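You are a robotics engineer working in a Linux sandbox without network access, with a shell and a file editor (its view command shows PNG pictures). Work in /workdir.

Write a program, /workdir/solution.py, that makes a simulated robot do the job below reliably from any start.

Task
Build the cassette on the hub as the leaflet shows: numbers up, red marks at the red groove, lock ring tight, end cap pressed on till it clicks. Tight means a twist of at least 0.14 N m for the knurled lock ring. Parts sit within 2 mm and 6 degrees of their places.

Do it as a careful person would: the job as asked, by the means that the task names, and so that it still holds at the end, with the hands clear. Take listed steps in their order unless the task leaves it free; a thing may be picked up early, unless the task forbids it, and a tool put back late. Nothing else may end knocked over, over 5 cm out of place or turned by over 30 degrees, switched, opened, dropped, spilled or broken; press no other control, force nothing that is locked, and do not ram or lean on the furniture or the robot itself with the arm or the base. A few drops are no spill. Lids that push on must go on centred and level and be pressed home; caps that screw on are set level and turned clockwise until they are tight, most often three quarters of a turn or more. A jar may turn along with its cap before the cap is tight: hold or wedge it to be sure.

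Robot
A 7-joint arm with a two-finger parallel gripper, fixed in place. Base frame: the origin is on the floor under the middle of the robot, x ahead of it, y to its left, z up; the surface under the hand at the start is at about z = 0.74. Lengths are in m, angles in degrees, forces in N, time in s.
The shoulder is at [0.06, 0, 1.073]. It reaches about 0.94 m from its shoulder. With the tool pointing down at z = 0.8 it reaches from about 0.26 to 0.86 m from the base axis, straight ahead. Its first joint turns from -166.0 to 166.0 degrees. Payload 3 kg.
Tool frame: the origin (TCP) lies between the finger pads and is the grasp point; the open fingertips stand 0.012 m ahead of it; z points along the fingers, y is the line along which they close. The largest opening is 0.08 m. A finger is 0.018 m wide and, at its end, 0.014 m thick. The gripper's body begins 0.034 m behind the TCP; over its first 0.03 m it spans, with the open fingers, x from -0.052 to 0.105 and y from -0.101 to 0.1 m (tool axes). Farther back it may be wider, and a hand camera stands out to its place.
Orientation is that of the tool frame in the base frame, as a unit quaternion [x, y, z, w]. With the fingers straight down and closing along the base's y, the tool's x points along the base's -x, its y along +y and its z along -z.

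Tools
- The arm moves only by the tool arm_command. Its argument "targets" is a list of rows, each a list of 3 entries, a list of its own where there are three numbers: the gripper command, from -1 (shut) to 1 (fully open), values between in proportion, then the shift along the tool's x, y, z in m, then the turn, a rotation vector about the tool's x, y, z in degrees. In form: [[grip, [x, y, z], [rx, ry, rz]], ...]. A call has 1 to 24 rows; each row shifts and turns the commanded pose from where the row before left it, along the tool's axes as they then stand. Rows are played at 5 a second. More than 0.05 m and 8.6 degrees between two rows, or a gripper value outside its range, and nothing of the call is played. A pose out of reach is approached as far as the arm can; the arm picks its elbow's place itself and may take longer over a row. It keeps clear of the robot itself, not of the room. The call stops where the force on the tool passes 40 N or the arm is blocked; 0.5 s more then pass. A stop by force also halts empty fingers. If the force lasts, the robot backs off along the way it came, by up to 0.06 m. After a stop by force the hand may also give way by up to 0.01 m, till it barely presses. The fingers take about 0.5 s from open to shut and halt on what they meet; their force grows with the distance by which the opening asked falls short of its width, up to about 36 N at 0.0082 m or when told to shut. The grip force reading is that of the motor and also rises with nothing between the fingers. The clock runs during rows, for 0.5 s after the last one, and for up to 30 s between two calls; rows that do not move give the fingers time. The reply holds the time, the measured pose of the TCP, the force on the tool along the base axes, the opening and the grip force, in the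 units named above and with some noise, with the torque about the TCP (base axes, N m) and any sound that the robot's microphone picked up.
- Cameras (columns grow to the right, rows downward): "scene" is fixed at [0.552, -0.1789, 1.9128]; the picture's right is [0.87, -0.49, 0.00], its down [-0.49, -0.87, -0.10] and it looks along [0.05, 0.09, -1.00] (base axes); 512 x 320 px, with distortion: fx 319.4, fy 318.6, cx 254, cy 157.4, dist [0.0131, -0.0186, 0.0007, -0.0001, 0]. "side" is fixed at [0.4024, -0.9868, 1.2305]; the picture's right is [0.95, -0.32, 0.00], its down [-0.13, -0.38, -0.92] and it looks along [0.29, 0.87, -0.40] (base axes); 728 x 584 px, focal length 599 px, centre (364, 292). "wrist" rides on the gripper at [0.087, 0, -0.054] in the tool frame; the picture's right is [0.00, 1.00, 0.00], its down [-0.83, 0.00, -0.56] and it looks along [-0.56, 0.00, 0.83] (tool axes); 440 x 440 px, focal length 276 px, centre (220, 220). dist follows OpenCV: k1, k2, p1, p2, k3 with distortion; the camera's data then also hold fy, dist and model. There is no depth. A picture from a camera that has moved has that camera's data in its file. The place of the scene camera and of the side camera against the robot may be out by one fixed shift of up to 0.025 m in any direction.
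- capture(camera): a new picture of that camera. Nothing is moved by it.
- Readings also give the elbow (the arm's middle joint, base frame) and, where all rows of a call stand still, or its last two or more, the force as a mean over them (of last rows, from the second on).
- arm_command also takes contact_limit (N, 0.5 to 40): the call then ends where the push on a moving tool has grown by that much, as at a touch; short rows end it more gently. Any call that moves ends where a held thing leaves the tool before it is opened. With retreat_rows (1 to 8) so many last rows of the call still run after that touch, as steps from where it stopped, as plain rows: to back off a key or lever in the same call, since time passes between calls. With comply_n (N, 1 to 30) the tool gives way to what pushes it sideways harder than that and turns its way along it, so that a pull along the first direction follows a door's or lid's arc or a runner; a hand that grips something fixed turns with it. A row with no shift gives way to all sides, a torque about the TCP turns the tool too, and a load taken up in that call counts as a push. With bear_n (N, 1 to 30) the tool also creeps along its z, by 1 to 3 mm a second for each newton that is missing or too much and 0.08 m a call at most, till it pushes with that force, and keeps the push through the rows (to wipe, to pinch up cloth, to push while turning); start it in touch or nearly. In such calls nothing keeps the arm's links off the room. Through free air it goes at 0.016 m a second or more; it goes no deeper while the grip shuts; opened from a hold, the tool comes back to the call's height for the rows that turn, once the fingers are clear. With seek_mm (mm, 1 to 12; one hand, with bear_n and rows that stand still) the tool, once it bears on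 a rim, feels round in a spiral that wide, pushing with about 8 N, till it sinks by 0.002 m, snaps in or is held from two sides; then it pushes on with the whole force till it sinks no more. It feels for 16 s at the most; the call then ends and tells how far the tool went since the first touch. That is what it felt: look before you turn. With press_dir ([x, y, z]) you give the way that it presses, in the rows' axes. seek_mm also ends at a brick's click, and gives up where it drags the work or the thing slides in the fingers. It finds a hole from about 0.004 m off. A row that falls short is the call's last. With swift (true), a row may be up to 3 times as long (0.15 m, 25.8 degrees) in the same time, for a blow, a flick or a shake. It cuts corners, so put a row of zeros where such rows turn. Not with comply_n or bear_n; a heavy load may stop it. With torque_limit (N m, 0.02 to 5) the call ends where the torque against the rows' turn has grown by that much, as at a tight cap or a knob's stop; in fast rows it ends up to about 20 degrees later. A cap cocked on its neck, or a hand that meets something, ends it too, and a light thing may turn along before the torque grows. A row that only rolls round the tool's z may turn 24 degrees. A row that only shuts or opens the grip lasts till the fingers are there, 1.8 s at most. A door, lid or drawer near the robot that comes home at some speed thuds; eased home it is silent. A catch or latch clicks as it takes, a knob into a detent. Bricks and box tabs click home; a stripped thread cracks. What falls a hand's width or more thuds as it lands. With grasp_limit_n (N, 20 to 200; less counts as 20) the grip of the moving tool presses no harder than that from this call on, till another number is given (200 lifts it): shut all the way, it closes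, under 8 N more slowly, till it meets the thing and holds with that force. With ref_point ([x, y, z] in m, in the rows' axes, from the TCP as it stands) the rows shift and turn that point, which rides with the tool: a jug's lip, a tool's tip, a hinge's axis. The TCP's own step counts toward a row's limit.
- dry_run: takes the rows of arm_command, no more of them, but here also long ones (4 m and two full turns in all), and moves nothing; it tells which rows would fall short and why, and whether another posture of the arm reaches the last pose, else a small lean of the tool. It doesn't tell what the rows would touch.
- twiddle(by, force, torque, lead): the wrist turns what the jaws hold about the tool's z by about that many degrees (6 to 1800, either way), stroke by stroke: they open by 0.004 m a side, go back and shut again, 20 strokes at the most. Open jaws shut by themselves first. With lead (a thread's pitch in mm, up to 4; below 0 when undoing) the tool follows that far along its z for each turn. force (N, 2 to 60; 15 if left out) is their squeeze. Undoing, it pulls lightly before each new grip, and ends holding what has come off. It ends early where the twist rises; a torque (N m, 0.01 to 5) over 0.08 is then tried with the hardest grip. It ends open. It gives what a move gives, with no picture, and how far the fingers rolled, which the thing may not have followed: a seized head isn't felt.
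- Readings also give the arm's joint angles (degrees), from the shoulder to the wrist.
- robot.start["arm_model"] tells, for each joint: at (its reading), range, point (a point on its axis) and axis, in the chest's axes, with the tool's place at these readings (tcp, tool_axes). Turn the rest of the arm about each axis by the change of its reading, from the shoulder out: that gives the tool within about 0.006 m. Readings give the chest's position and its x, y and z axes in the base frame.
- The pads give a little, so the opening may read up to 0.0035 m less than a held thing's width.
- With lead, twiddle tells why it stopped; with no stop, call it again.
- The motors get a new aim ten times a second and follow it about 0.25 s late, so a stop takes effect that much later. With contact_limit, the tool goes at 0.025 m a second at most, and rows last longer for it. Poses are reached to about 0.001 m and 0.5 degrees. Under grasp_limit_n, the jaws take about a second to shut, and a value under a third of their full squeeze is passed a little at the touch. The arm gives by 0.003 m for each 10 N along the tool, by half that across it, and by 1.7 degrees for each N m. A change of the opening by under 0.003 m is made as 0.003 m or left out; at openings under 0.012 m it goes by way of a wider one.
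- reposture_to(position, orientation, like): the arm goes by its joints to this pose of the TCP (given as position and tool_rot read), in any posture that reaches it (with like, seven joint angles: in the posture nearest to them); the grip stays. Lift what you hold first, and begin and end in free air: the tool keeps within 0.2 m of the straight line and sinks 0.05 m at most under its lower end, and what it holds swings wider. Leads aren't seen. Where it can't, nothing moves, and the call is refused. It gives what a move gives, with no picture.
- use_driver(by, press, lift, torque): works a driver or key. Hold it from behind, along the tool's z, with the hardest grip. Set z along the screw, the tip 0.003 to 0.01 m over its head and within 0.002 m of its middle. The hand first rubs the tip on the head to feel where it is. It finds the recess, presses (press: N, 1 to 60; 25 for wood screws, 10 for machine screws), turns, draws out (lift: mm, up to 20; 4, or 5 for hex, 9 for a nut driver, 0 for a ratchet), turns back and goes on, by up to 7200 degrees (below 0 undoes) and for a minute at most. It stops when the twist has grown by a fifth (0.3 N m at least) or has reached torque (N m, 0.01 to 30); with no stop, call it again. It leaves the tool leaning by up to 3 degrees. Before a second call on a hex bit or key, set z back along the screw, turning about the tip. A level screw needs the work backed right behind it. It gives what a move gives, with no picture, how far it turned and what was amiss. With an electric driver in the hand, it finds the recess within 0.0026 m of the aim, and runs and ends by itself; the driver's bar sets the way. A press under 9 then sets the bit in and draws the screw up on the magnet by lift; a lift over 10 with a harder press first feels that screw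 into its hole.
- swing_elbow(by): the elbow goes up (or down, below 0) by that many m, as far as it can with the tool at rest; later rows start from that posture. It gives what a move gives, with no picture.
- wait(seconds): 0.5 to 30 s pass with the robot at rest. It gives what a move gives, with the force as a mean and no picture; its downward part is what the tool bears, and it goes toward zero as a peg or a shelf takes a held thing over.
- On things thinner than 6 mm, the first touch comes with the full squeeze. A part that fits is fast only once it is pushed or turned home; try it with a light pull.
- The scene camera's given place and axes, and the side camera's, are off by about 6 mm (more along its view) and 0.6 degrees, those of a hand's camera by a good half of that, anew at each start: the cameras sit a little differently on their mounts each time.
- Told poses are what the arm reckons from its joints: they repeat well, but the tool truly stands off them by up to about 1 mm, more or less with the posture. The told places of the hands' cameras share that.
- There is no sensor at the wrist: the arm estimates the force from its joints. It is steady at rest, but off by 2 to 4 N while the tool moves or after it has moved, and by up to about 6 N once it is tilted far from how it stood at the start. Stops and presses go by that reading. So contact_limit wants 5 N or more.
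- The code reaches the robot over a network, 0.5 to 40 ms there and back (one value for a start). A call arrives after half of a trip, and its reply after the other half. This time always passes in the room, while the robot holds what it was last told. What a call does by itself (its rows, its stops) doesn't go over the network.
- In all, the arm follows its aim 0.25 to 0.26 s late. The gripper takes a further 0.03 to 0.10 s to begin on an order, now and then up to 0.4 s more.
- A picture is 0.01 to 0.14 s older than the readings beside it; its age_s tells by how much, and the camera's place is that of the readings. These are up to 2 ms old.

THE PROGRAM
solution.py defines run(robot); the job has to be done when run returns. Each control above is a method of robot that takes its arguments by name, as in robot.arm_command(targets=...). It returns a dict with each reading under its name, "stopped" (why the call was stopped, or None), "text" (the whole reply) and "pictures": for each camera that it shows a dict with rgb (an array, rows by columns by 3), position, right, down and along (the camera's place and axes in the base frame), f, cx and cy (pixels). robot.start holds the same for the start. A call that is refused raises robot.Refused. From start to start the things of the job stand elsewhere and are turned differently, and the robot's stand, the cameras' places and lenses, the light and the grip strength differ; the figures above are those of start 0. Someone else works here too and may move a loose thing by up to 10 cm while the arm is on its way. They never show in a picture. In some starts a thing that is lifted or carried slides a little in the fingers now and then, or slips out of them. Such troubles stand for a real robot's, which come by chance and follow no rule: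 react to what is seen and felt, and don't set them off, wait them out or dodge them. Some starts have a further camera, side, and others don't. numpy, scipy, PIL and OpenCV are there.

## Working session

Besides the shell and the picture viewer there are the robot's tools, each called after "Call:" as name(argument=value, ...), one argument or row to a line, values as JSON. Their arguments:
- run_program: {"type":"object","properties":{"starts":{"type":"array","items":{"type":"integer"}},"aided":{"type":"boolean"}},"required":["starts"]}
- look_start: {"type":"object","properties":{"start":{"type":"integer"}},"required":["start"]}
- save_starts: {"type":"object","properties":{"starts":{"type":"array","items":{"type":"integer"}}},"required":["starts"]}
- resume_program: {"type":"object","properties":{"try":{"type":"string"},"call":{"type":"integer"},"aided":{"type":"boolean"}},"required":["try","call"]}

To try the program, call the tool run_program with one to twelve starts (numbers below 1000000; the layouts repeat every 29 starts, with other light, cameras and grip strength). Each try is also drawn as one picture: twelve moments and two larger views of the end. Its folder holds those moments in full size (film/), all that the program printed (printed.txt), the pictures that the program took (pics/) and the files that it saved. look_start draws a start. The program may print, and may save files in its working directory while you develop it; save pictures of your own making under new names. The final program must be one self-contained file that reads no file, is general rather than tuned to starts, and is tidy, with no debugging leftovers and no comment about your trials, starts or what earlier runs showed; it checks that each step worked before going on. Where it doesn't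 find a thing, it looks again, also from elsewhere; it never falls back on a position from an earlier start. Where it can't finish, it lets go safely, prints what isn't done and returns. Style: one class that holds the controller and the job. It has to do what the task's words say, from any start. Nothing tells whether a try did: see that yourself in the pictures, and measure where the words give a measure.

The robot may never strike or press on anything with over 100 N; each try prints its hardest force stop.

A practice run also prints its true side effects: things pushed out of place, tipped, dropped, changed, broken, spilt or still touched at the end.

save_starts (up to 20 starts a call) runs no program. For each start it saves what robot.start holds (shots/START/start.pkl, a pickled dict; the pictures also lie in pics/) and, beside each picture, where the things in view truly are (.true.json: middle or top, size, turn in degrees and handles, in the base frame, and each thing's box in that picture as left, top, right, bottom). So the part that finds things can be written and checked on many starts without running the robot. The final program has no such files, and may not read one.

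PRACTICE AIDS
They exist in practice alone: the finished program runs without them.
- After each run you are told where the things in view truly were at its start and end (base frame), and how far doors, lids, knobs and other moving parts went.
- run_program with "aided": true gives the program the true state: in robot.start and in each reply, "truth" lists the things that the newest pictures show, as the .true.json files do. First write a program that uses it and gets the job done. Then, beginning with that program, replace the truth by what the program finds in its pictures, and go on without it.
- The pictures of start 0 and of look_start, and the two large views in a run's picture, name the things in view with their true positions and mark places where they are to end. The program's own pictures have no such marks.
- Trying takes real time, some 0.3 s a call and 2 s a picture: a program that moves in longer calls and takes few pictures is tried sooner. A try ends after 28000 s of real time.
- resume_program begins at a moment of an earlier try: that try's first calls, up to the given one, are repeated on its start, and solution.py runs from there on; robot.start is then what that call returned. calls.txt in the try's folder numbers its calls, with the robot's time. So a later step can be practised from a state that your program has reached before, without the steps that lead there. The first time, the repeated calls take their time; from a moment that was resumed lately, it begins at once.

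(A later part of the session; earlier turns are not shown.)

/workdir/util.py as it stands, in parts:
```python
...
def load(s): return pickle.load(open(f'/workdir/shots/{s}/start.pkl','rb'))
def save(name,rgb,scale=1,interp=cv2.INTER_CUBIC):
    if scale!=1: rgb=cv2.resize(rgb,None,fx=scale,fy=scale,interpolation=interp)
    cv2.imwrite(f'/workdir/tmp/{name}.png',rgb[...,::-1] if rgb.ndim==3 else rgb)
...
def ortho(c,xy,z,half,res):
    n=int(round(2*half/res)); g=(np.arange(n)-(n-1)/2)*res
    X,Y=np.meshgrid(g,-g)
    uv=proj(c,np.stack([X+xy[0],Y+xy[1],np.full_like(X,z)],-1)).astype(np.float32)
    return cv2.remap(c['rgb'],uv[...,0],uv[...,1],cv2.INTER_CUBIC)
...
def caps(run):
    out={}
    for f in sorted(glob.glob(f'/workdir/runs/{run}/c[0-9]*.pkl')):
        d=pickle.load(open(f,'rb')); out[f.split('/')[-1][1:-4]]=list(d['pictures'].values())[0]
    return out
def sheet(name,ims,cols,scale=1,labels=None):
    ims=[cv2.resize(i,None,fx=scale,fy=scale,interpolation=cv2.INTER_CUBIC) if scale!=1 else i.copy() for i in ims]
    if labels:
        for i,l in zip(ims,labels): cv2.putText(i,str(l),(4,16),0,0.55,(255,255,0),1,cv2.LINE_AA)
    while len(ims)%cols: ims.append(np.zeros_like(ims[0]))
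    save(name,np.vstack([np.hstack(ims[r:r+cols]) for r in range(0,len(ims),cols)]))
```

View /workdir/tmp/a.png

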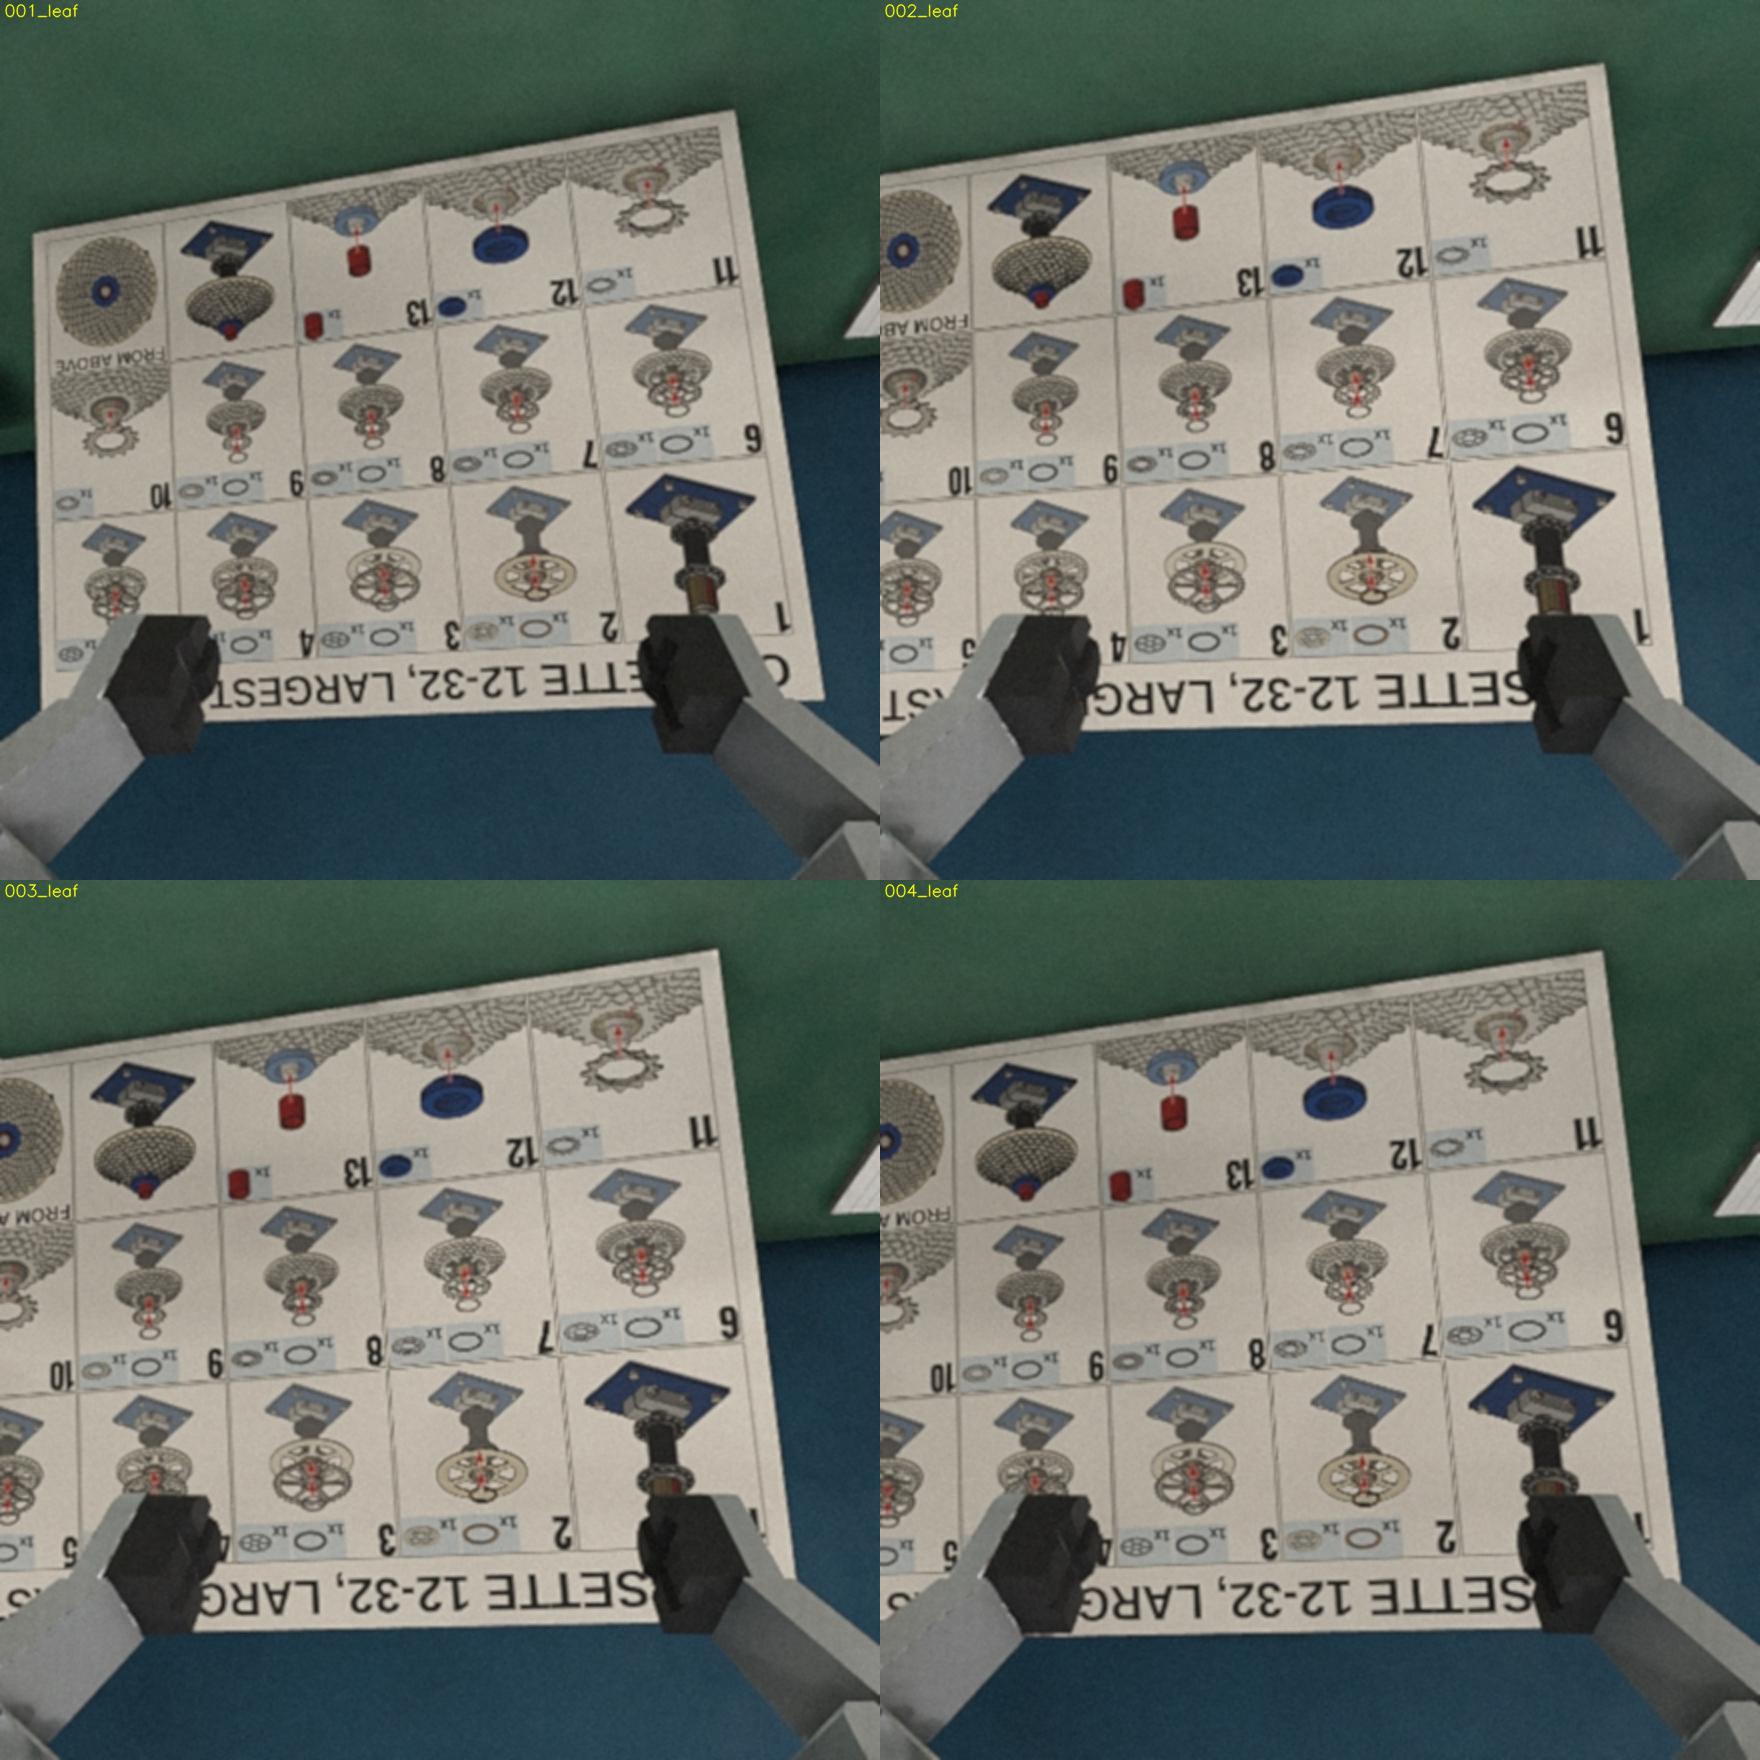

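View /workdir/tmp/b.png

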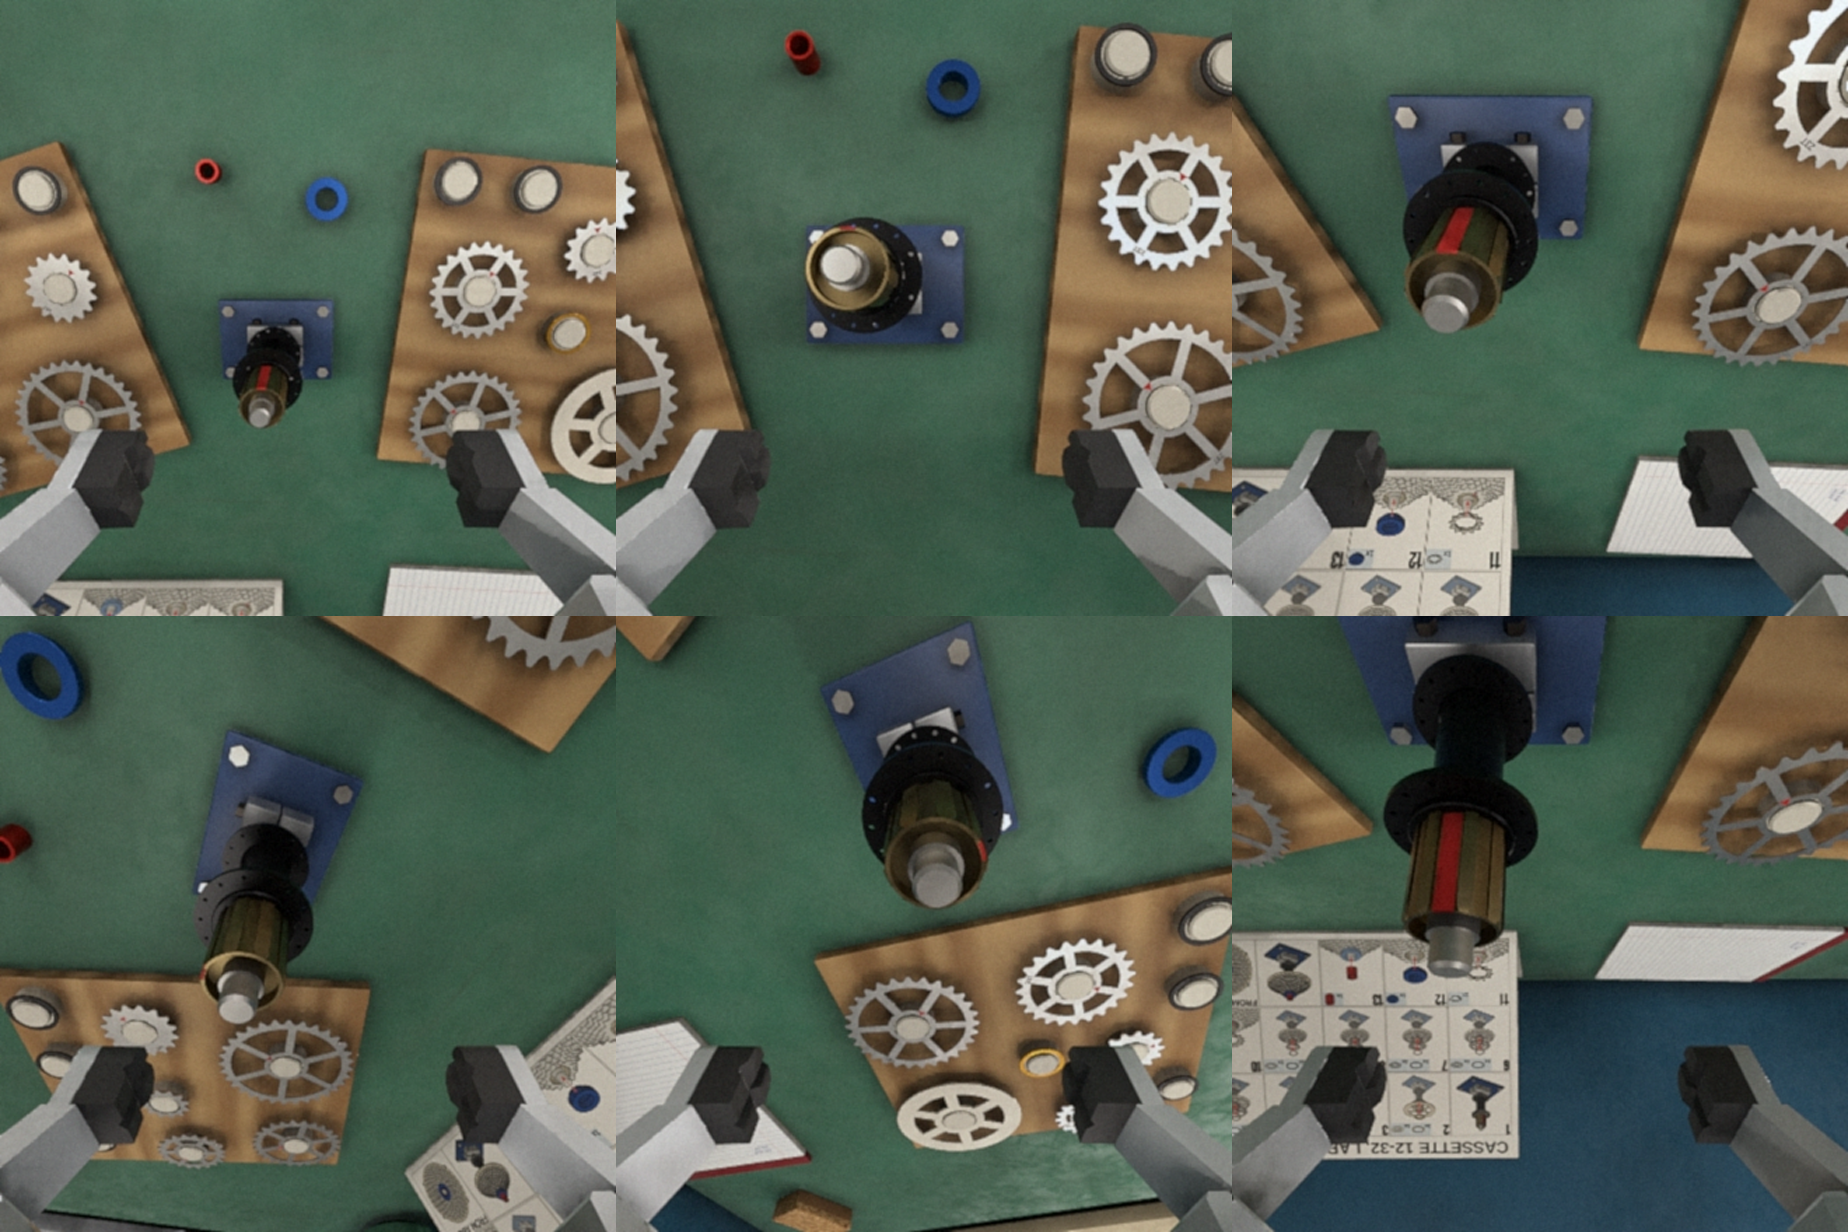

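```bash
cd /workdir; python3 -c "
from util import *
C=caps('003_start0');k=list(C)
sheet('a',[C[i]['rgb'] for i in k[10:16]],3,1.4,k[10:16])
sheet('b',[C[i]['rgb'] for i in k[16:24]],3,1.4,k[16:24])
im=C[k[3]]['rgb'][::-1,::-1]
save('c',im[50:300,40:420],4)
"
```

```text
(no output)
```

View /workdir/tmp/a.png

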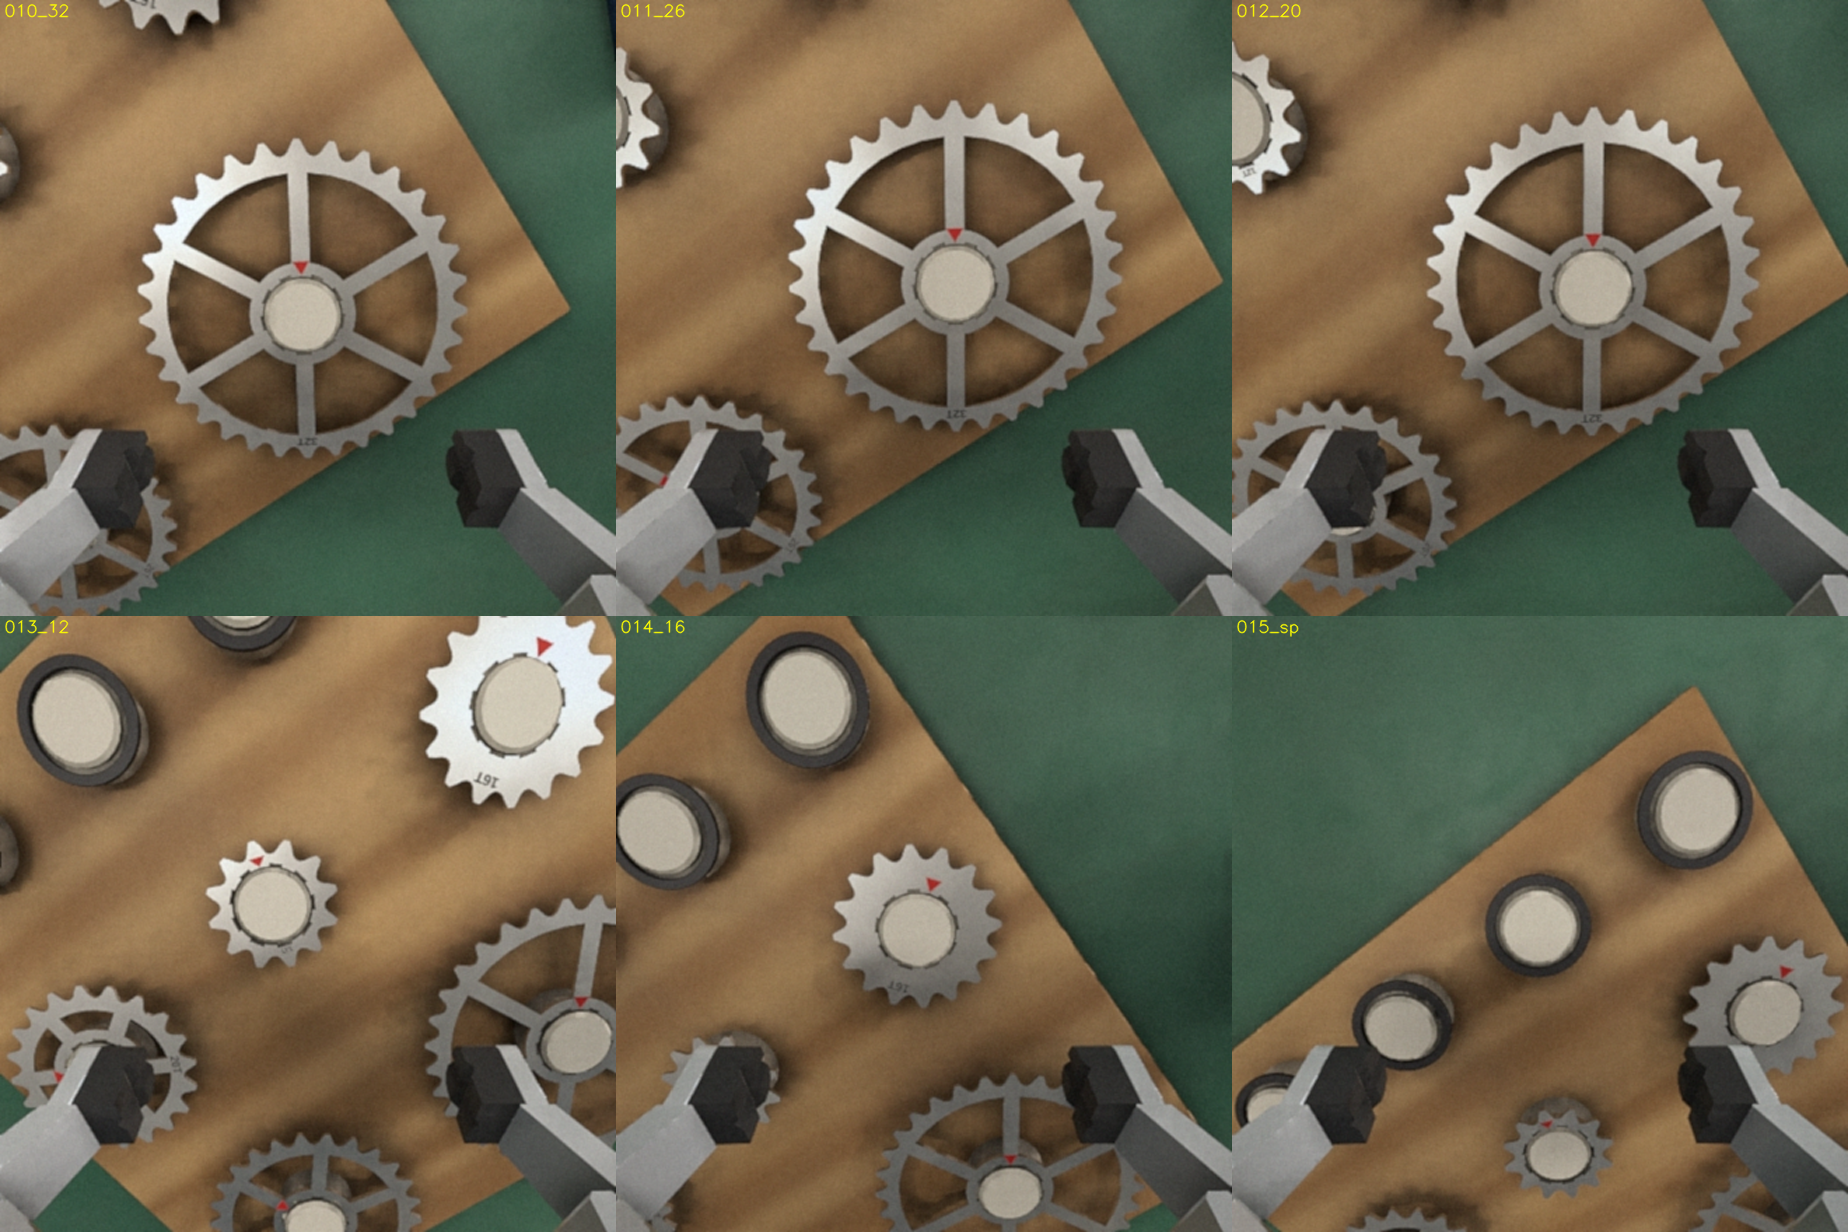

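View /workdir/tmp/b.png

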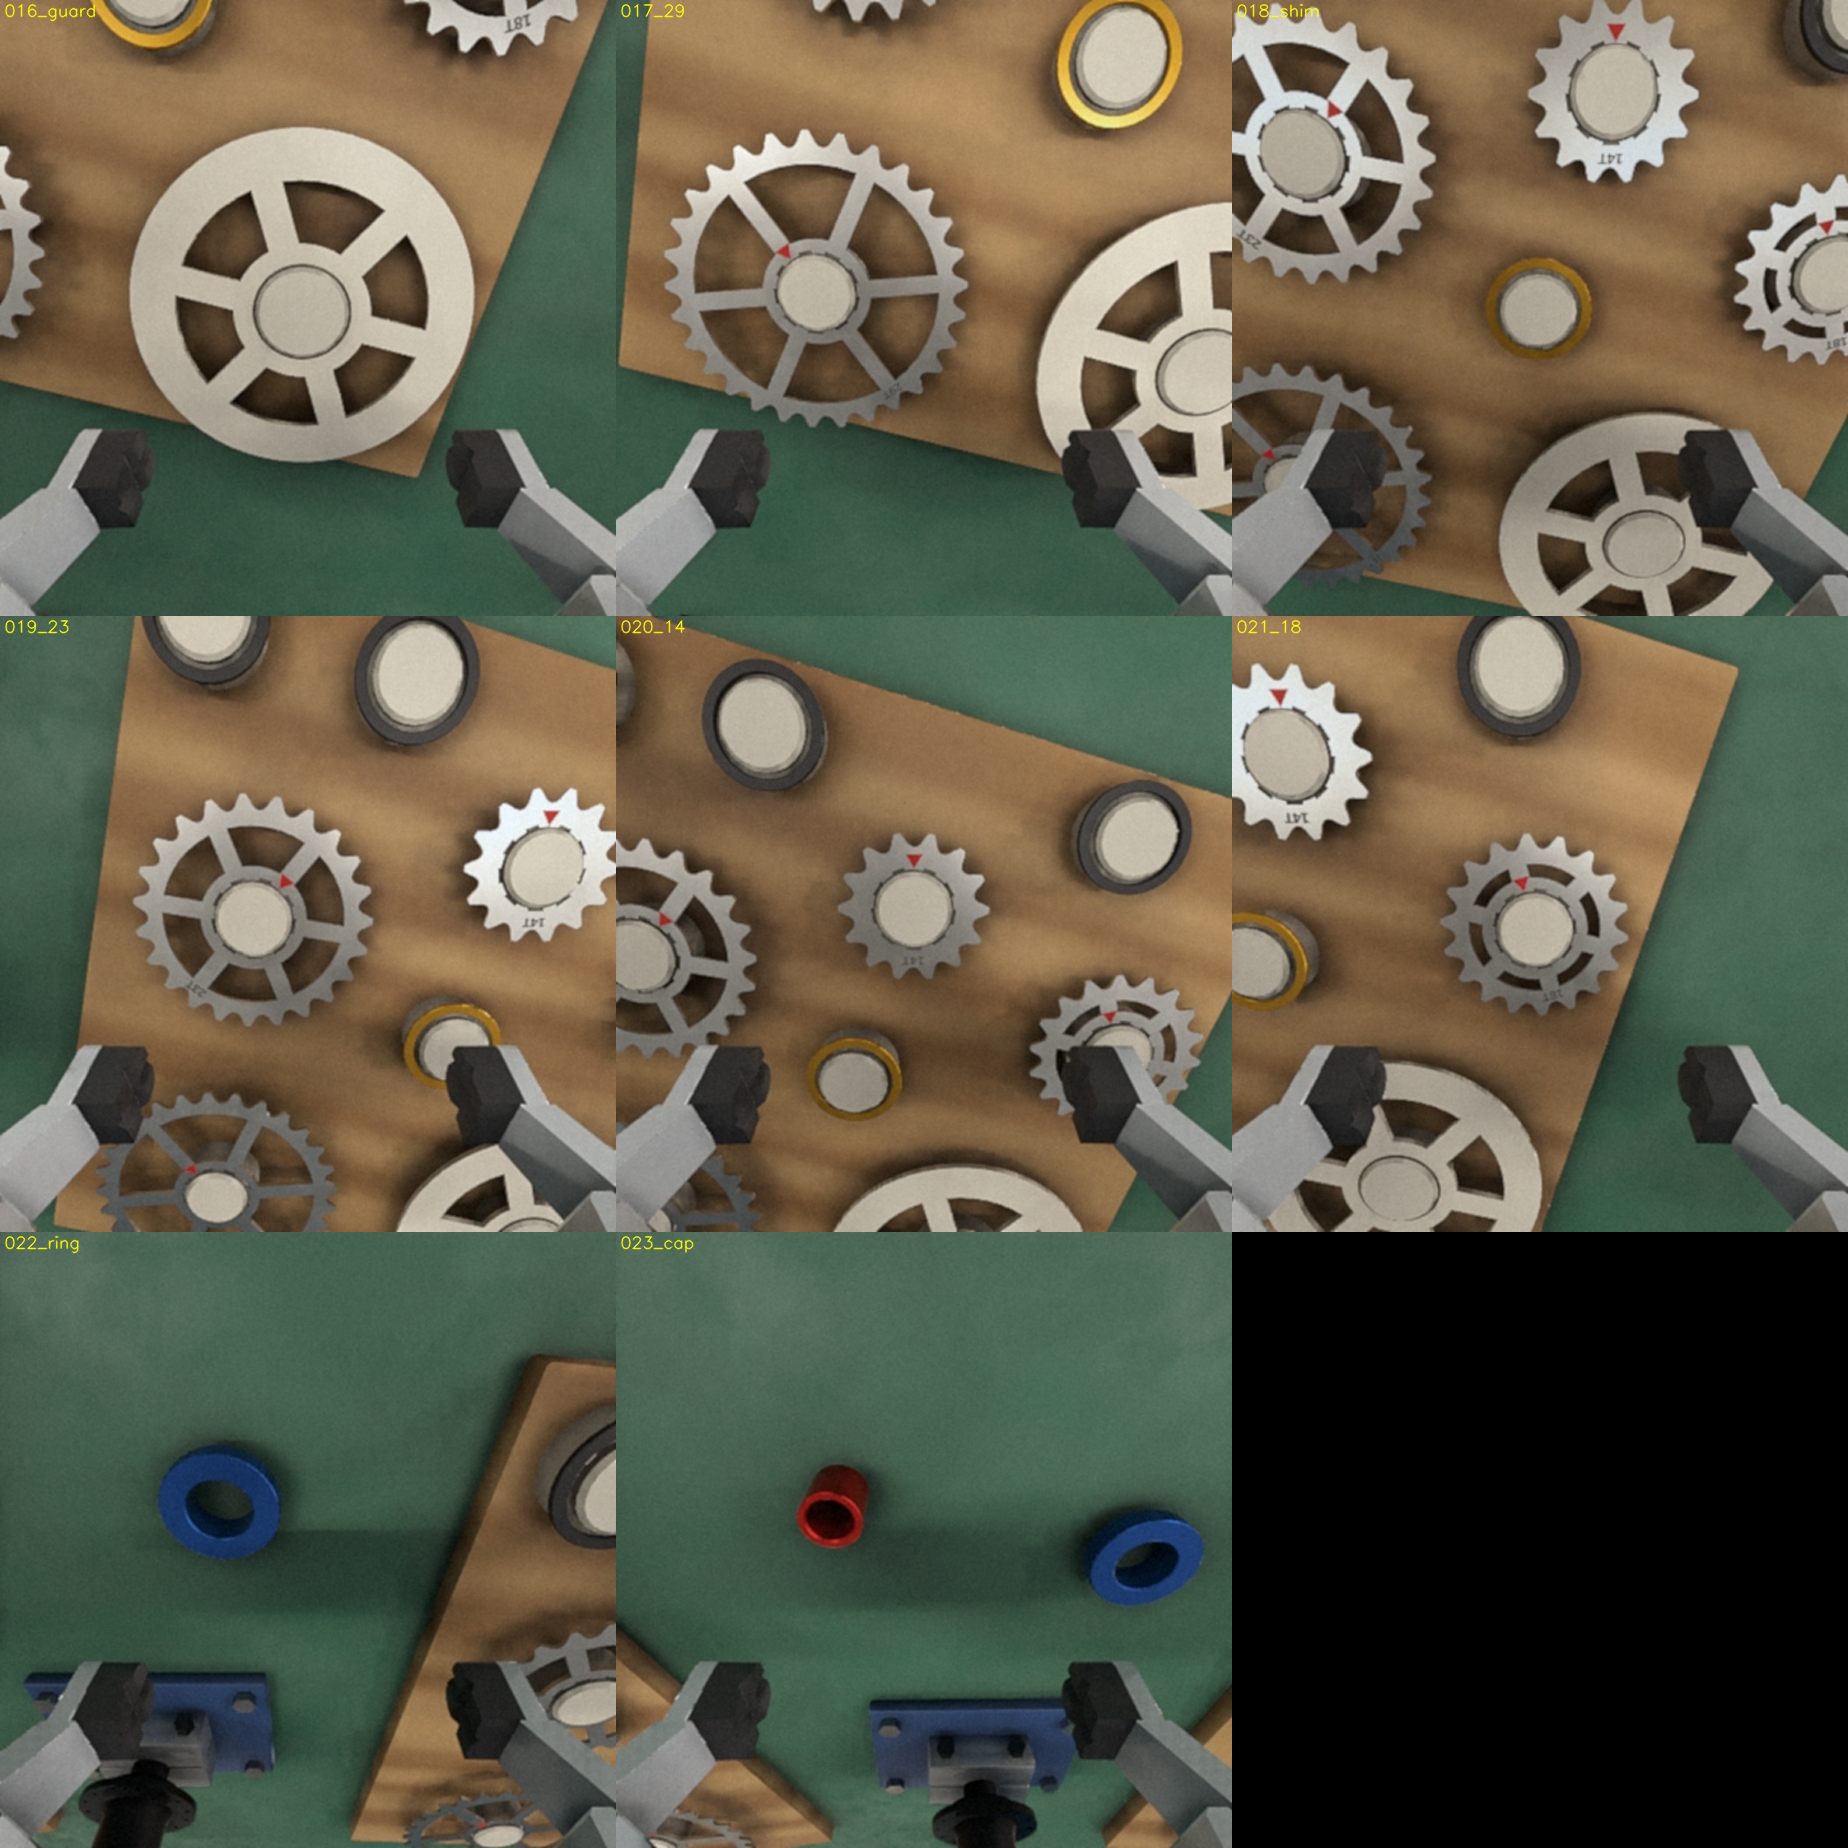

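View /workdir/tmp/c.png

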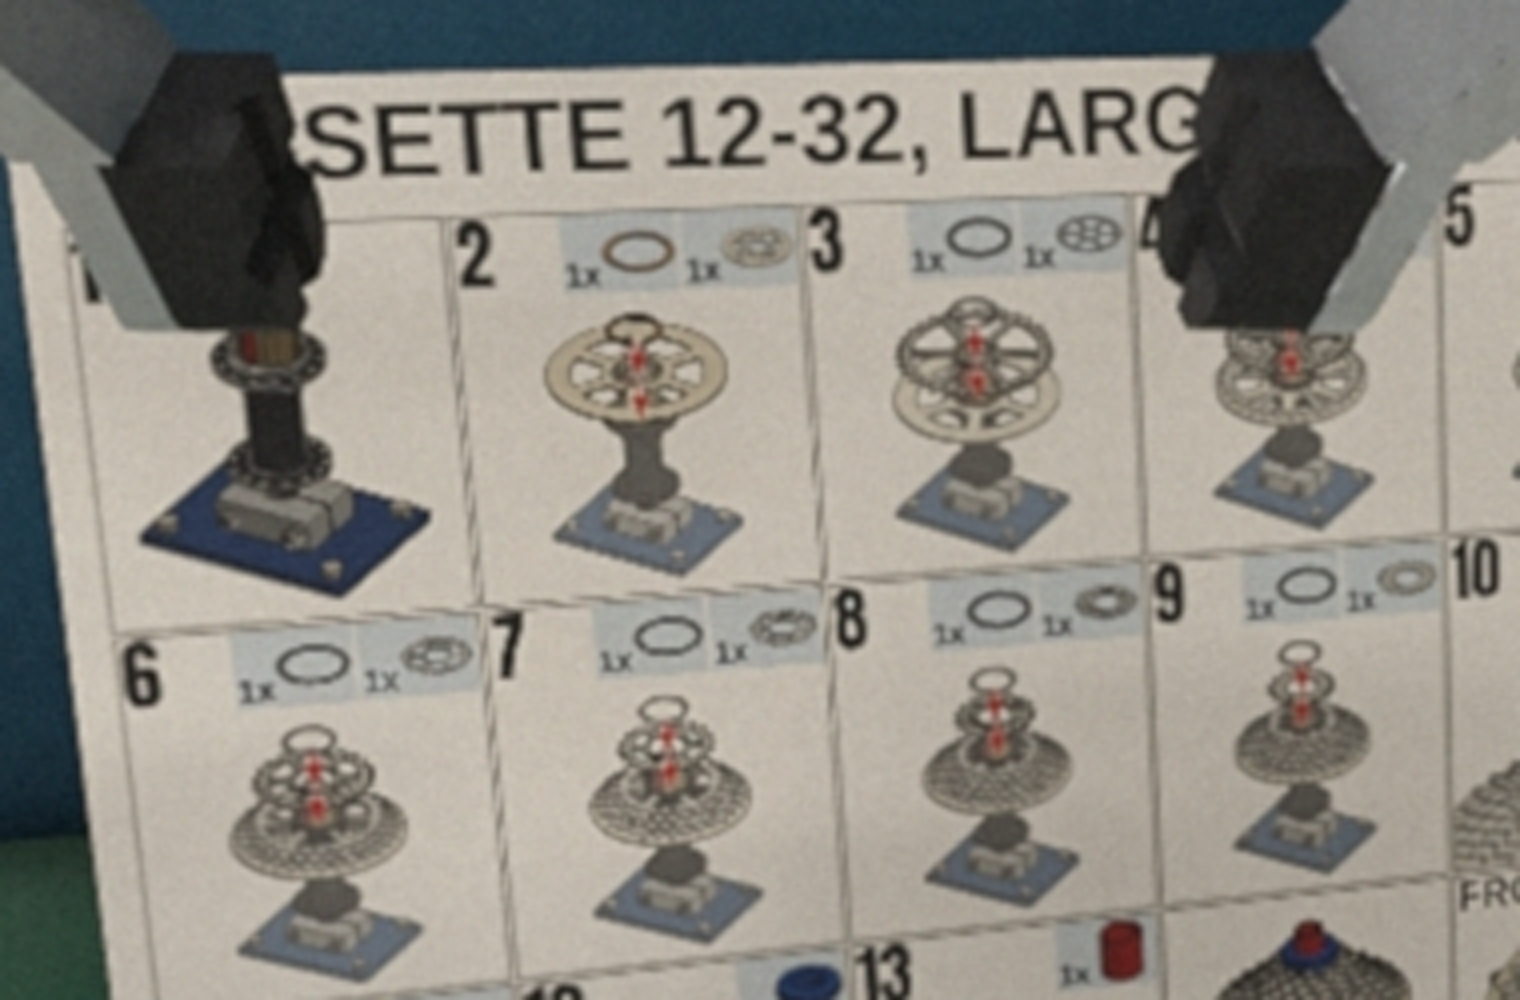

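```bash
cd /workdir; cat > ba0.py <<'E'
from util import *
from scipy.optimize import least_squares
from scipy.spatial.transform import Rotation as Rot
from scipy.ndimage import map_coordinates
C=caps('003_start0')
T=json.load(open('shots/0/pics/000_scene.true.json'))['things']
P0=np.array([t['centre'] for t in T]); P0[:,2]=0.768
def corr(c,x):
    M=np.array([c['right'],c['down'],c['along']]).T
    u,s,v=np.linalg.svd(M);M=u@v
    M2=M@Rot.from_rotvec(x[3:6]).as_matrix()
    d=dict(c); d['position']=c['position']+M@x[:3]; d['right'],d['down'],d['along']=M2.T; return d
def disc(c,p):
    o=ortho(c,p,0.768,0.03,0.0002).astype(np.float32)
    return o
if __name__=='__main__':
    ims=[];lab=[]
    for k,n in [('010_32',2),('017_29',4),('016_guard',0),('019_23',8),('021_18',12),('014_16',14),('015_sp',9),('018_shim',1)]:
        ims.append(ortho(C[k],P0[n],0.766,0.075,0.00025));lab.append(k)
    sheet('a',ims,3,1,lab)
    sheet('b',[C['005_hub']['rgb'][280:400,0:130],C['014_16']['rgb'][280:400,310:440]],2,6)
E
python3 ba0.py
```

```text
(no output)
```

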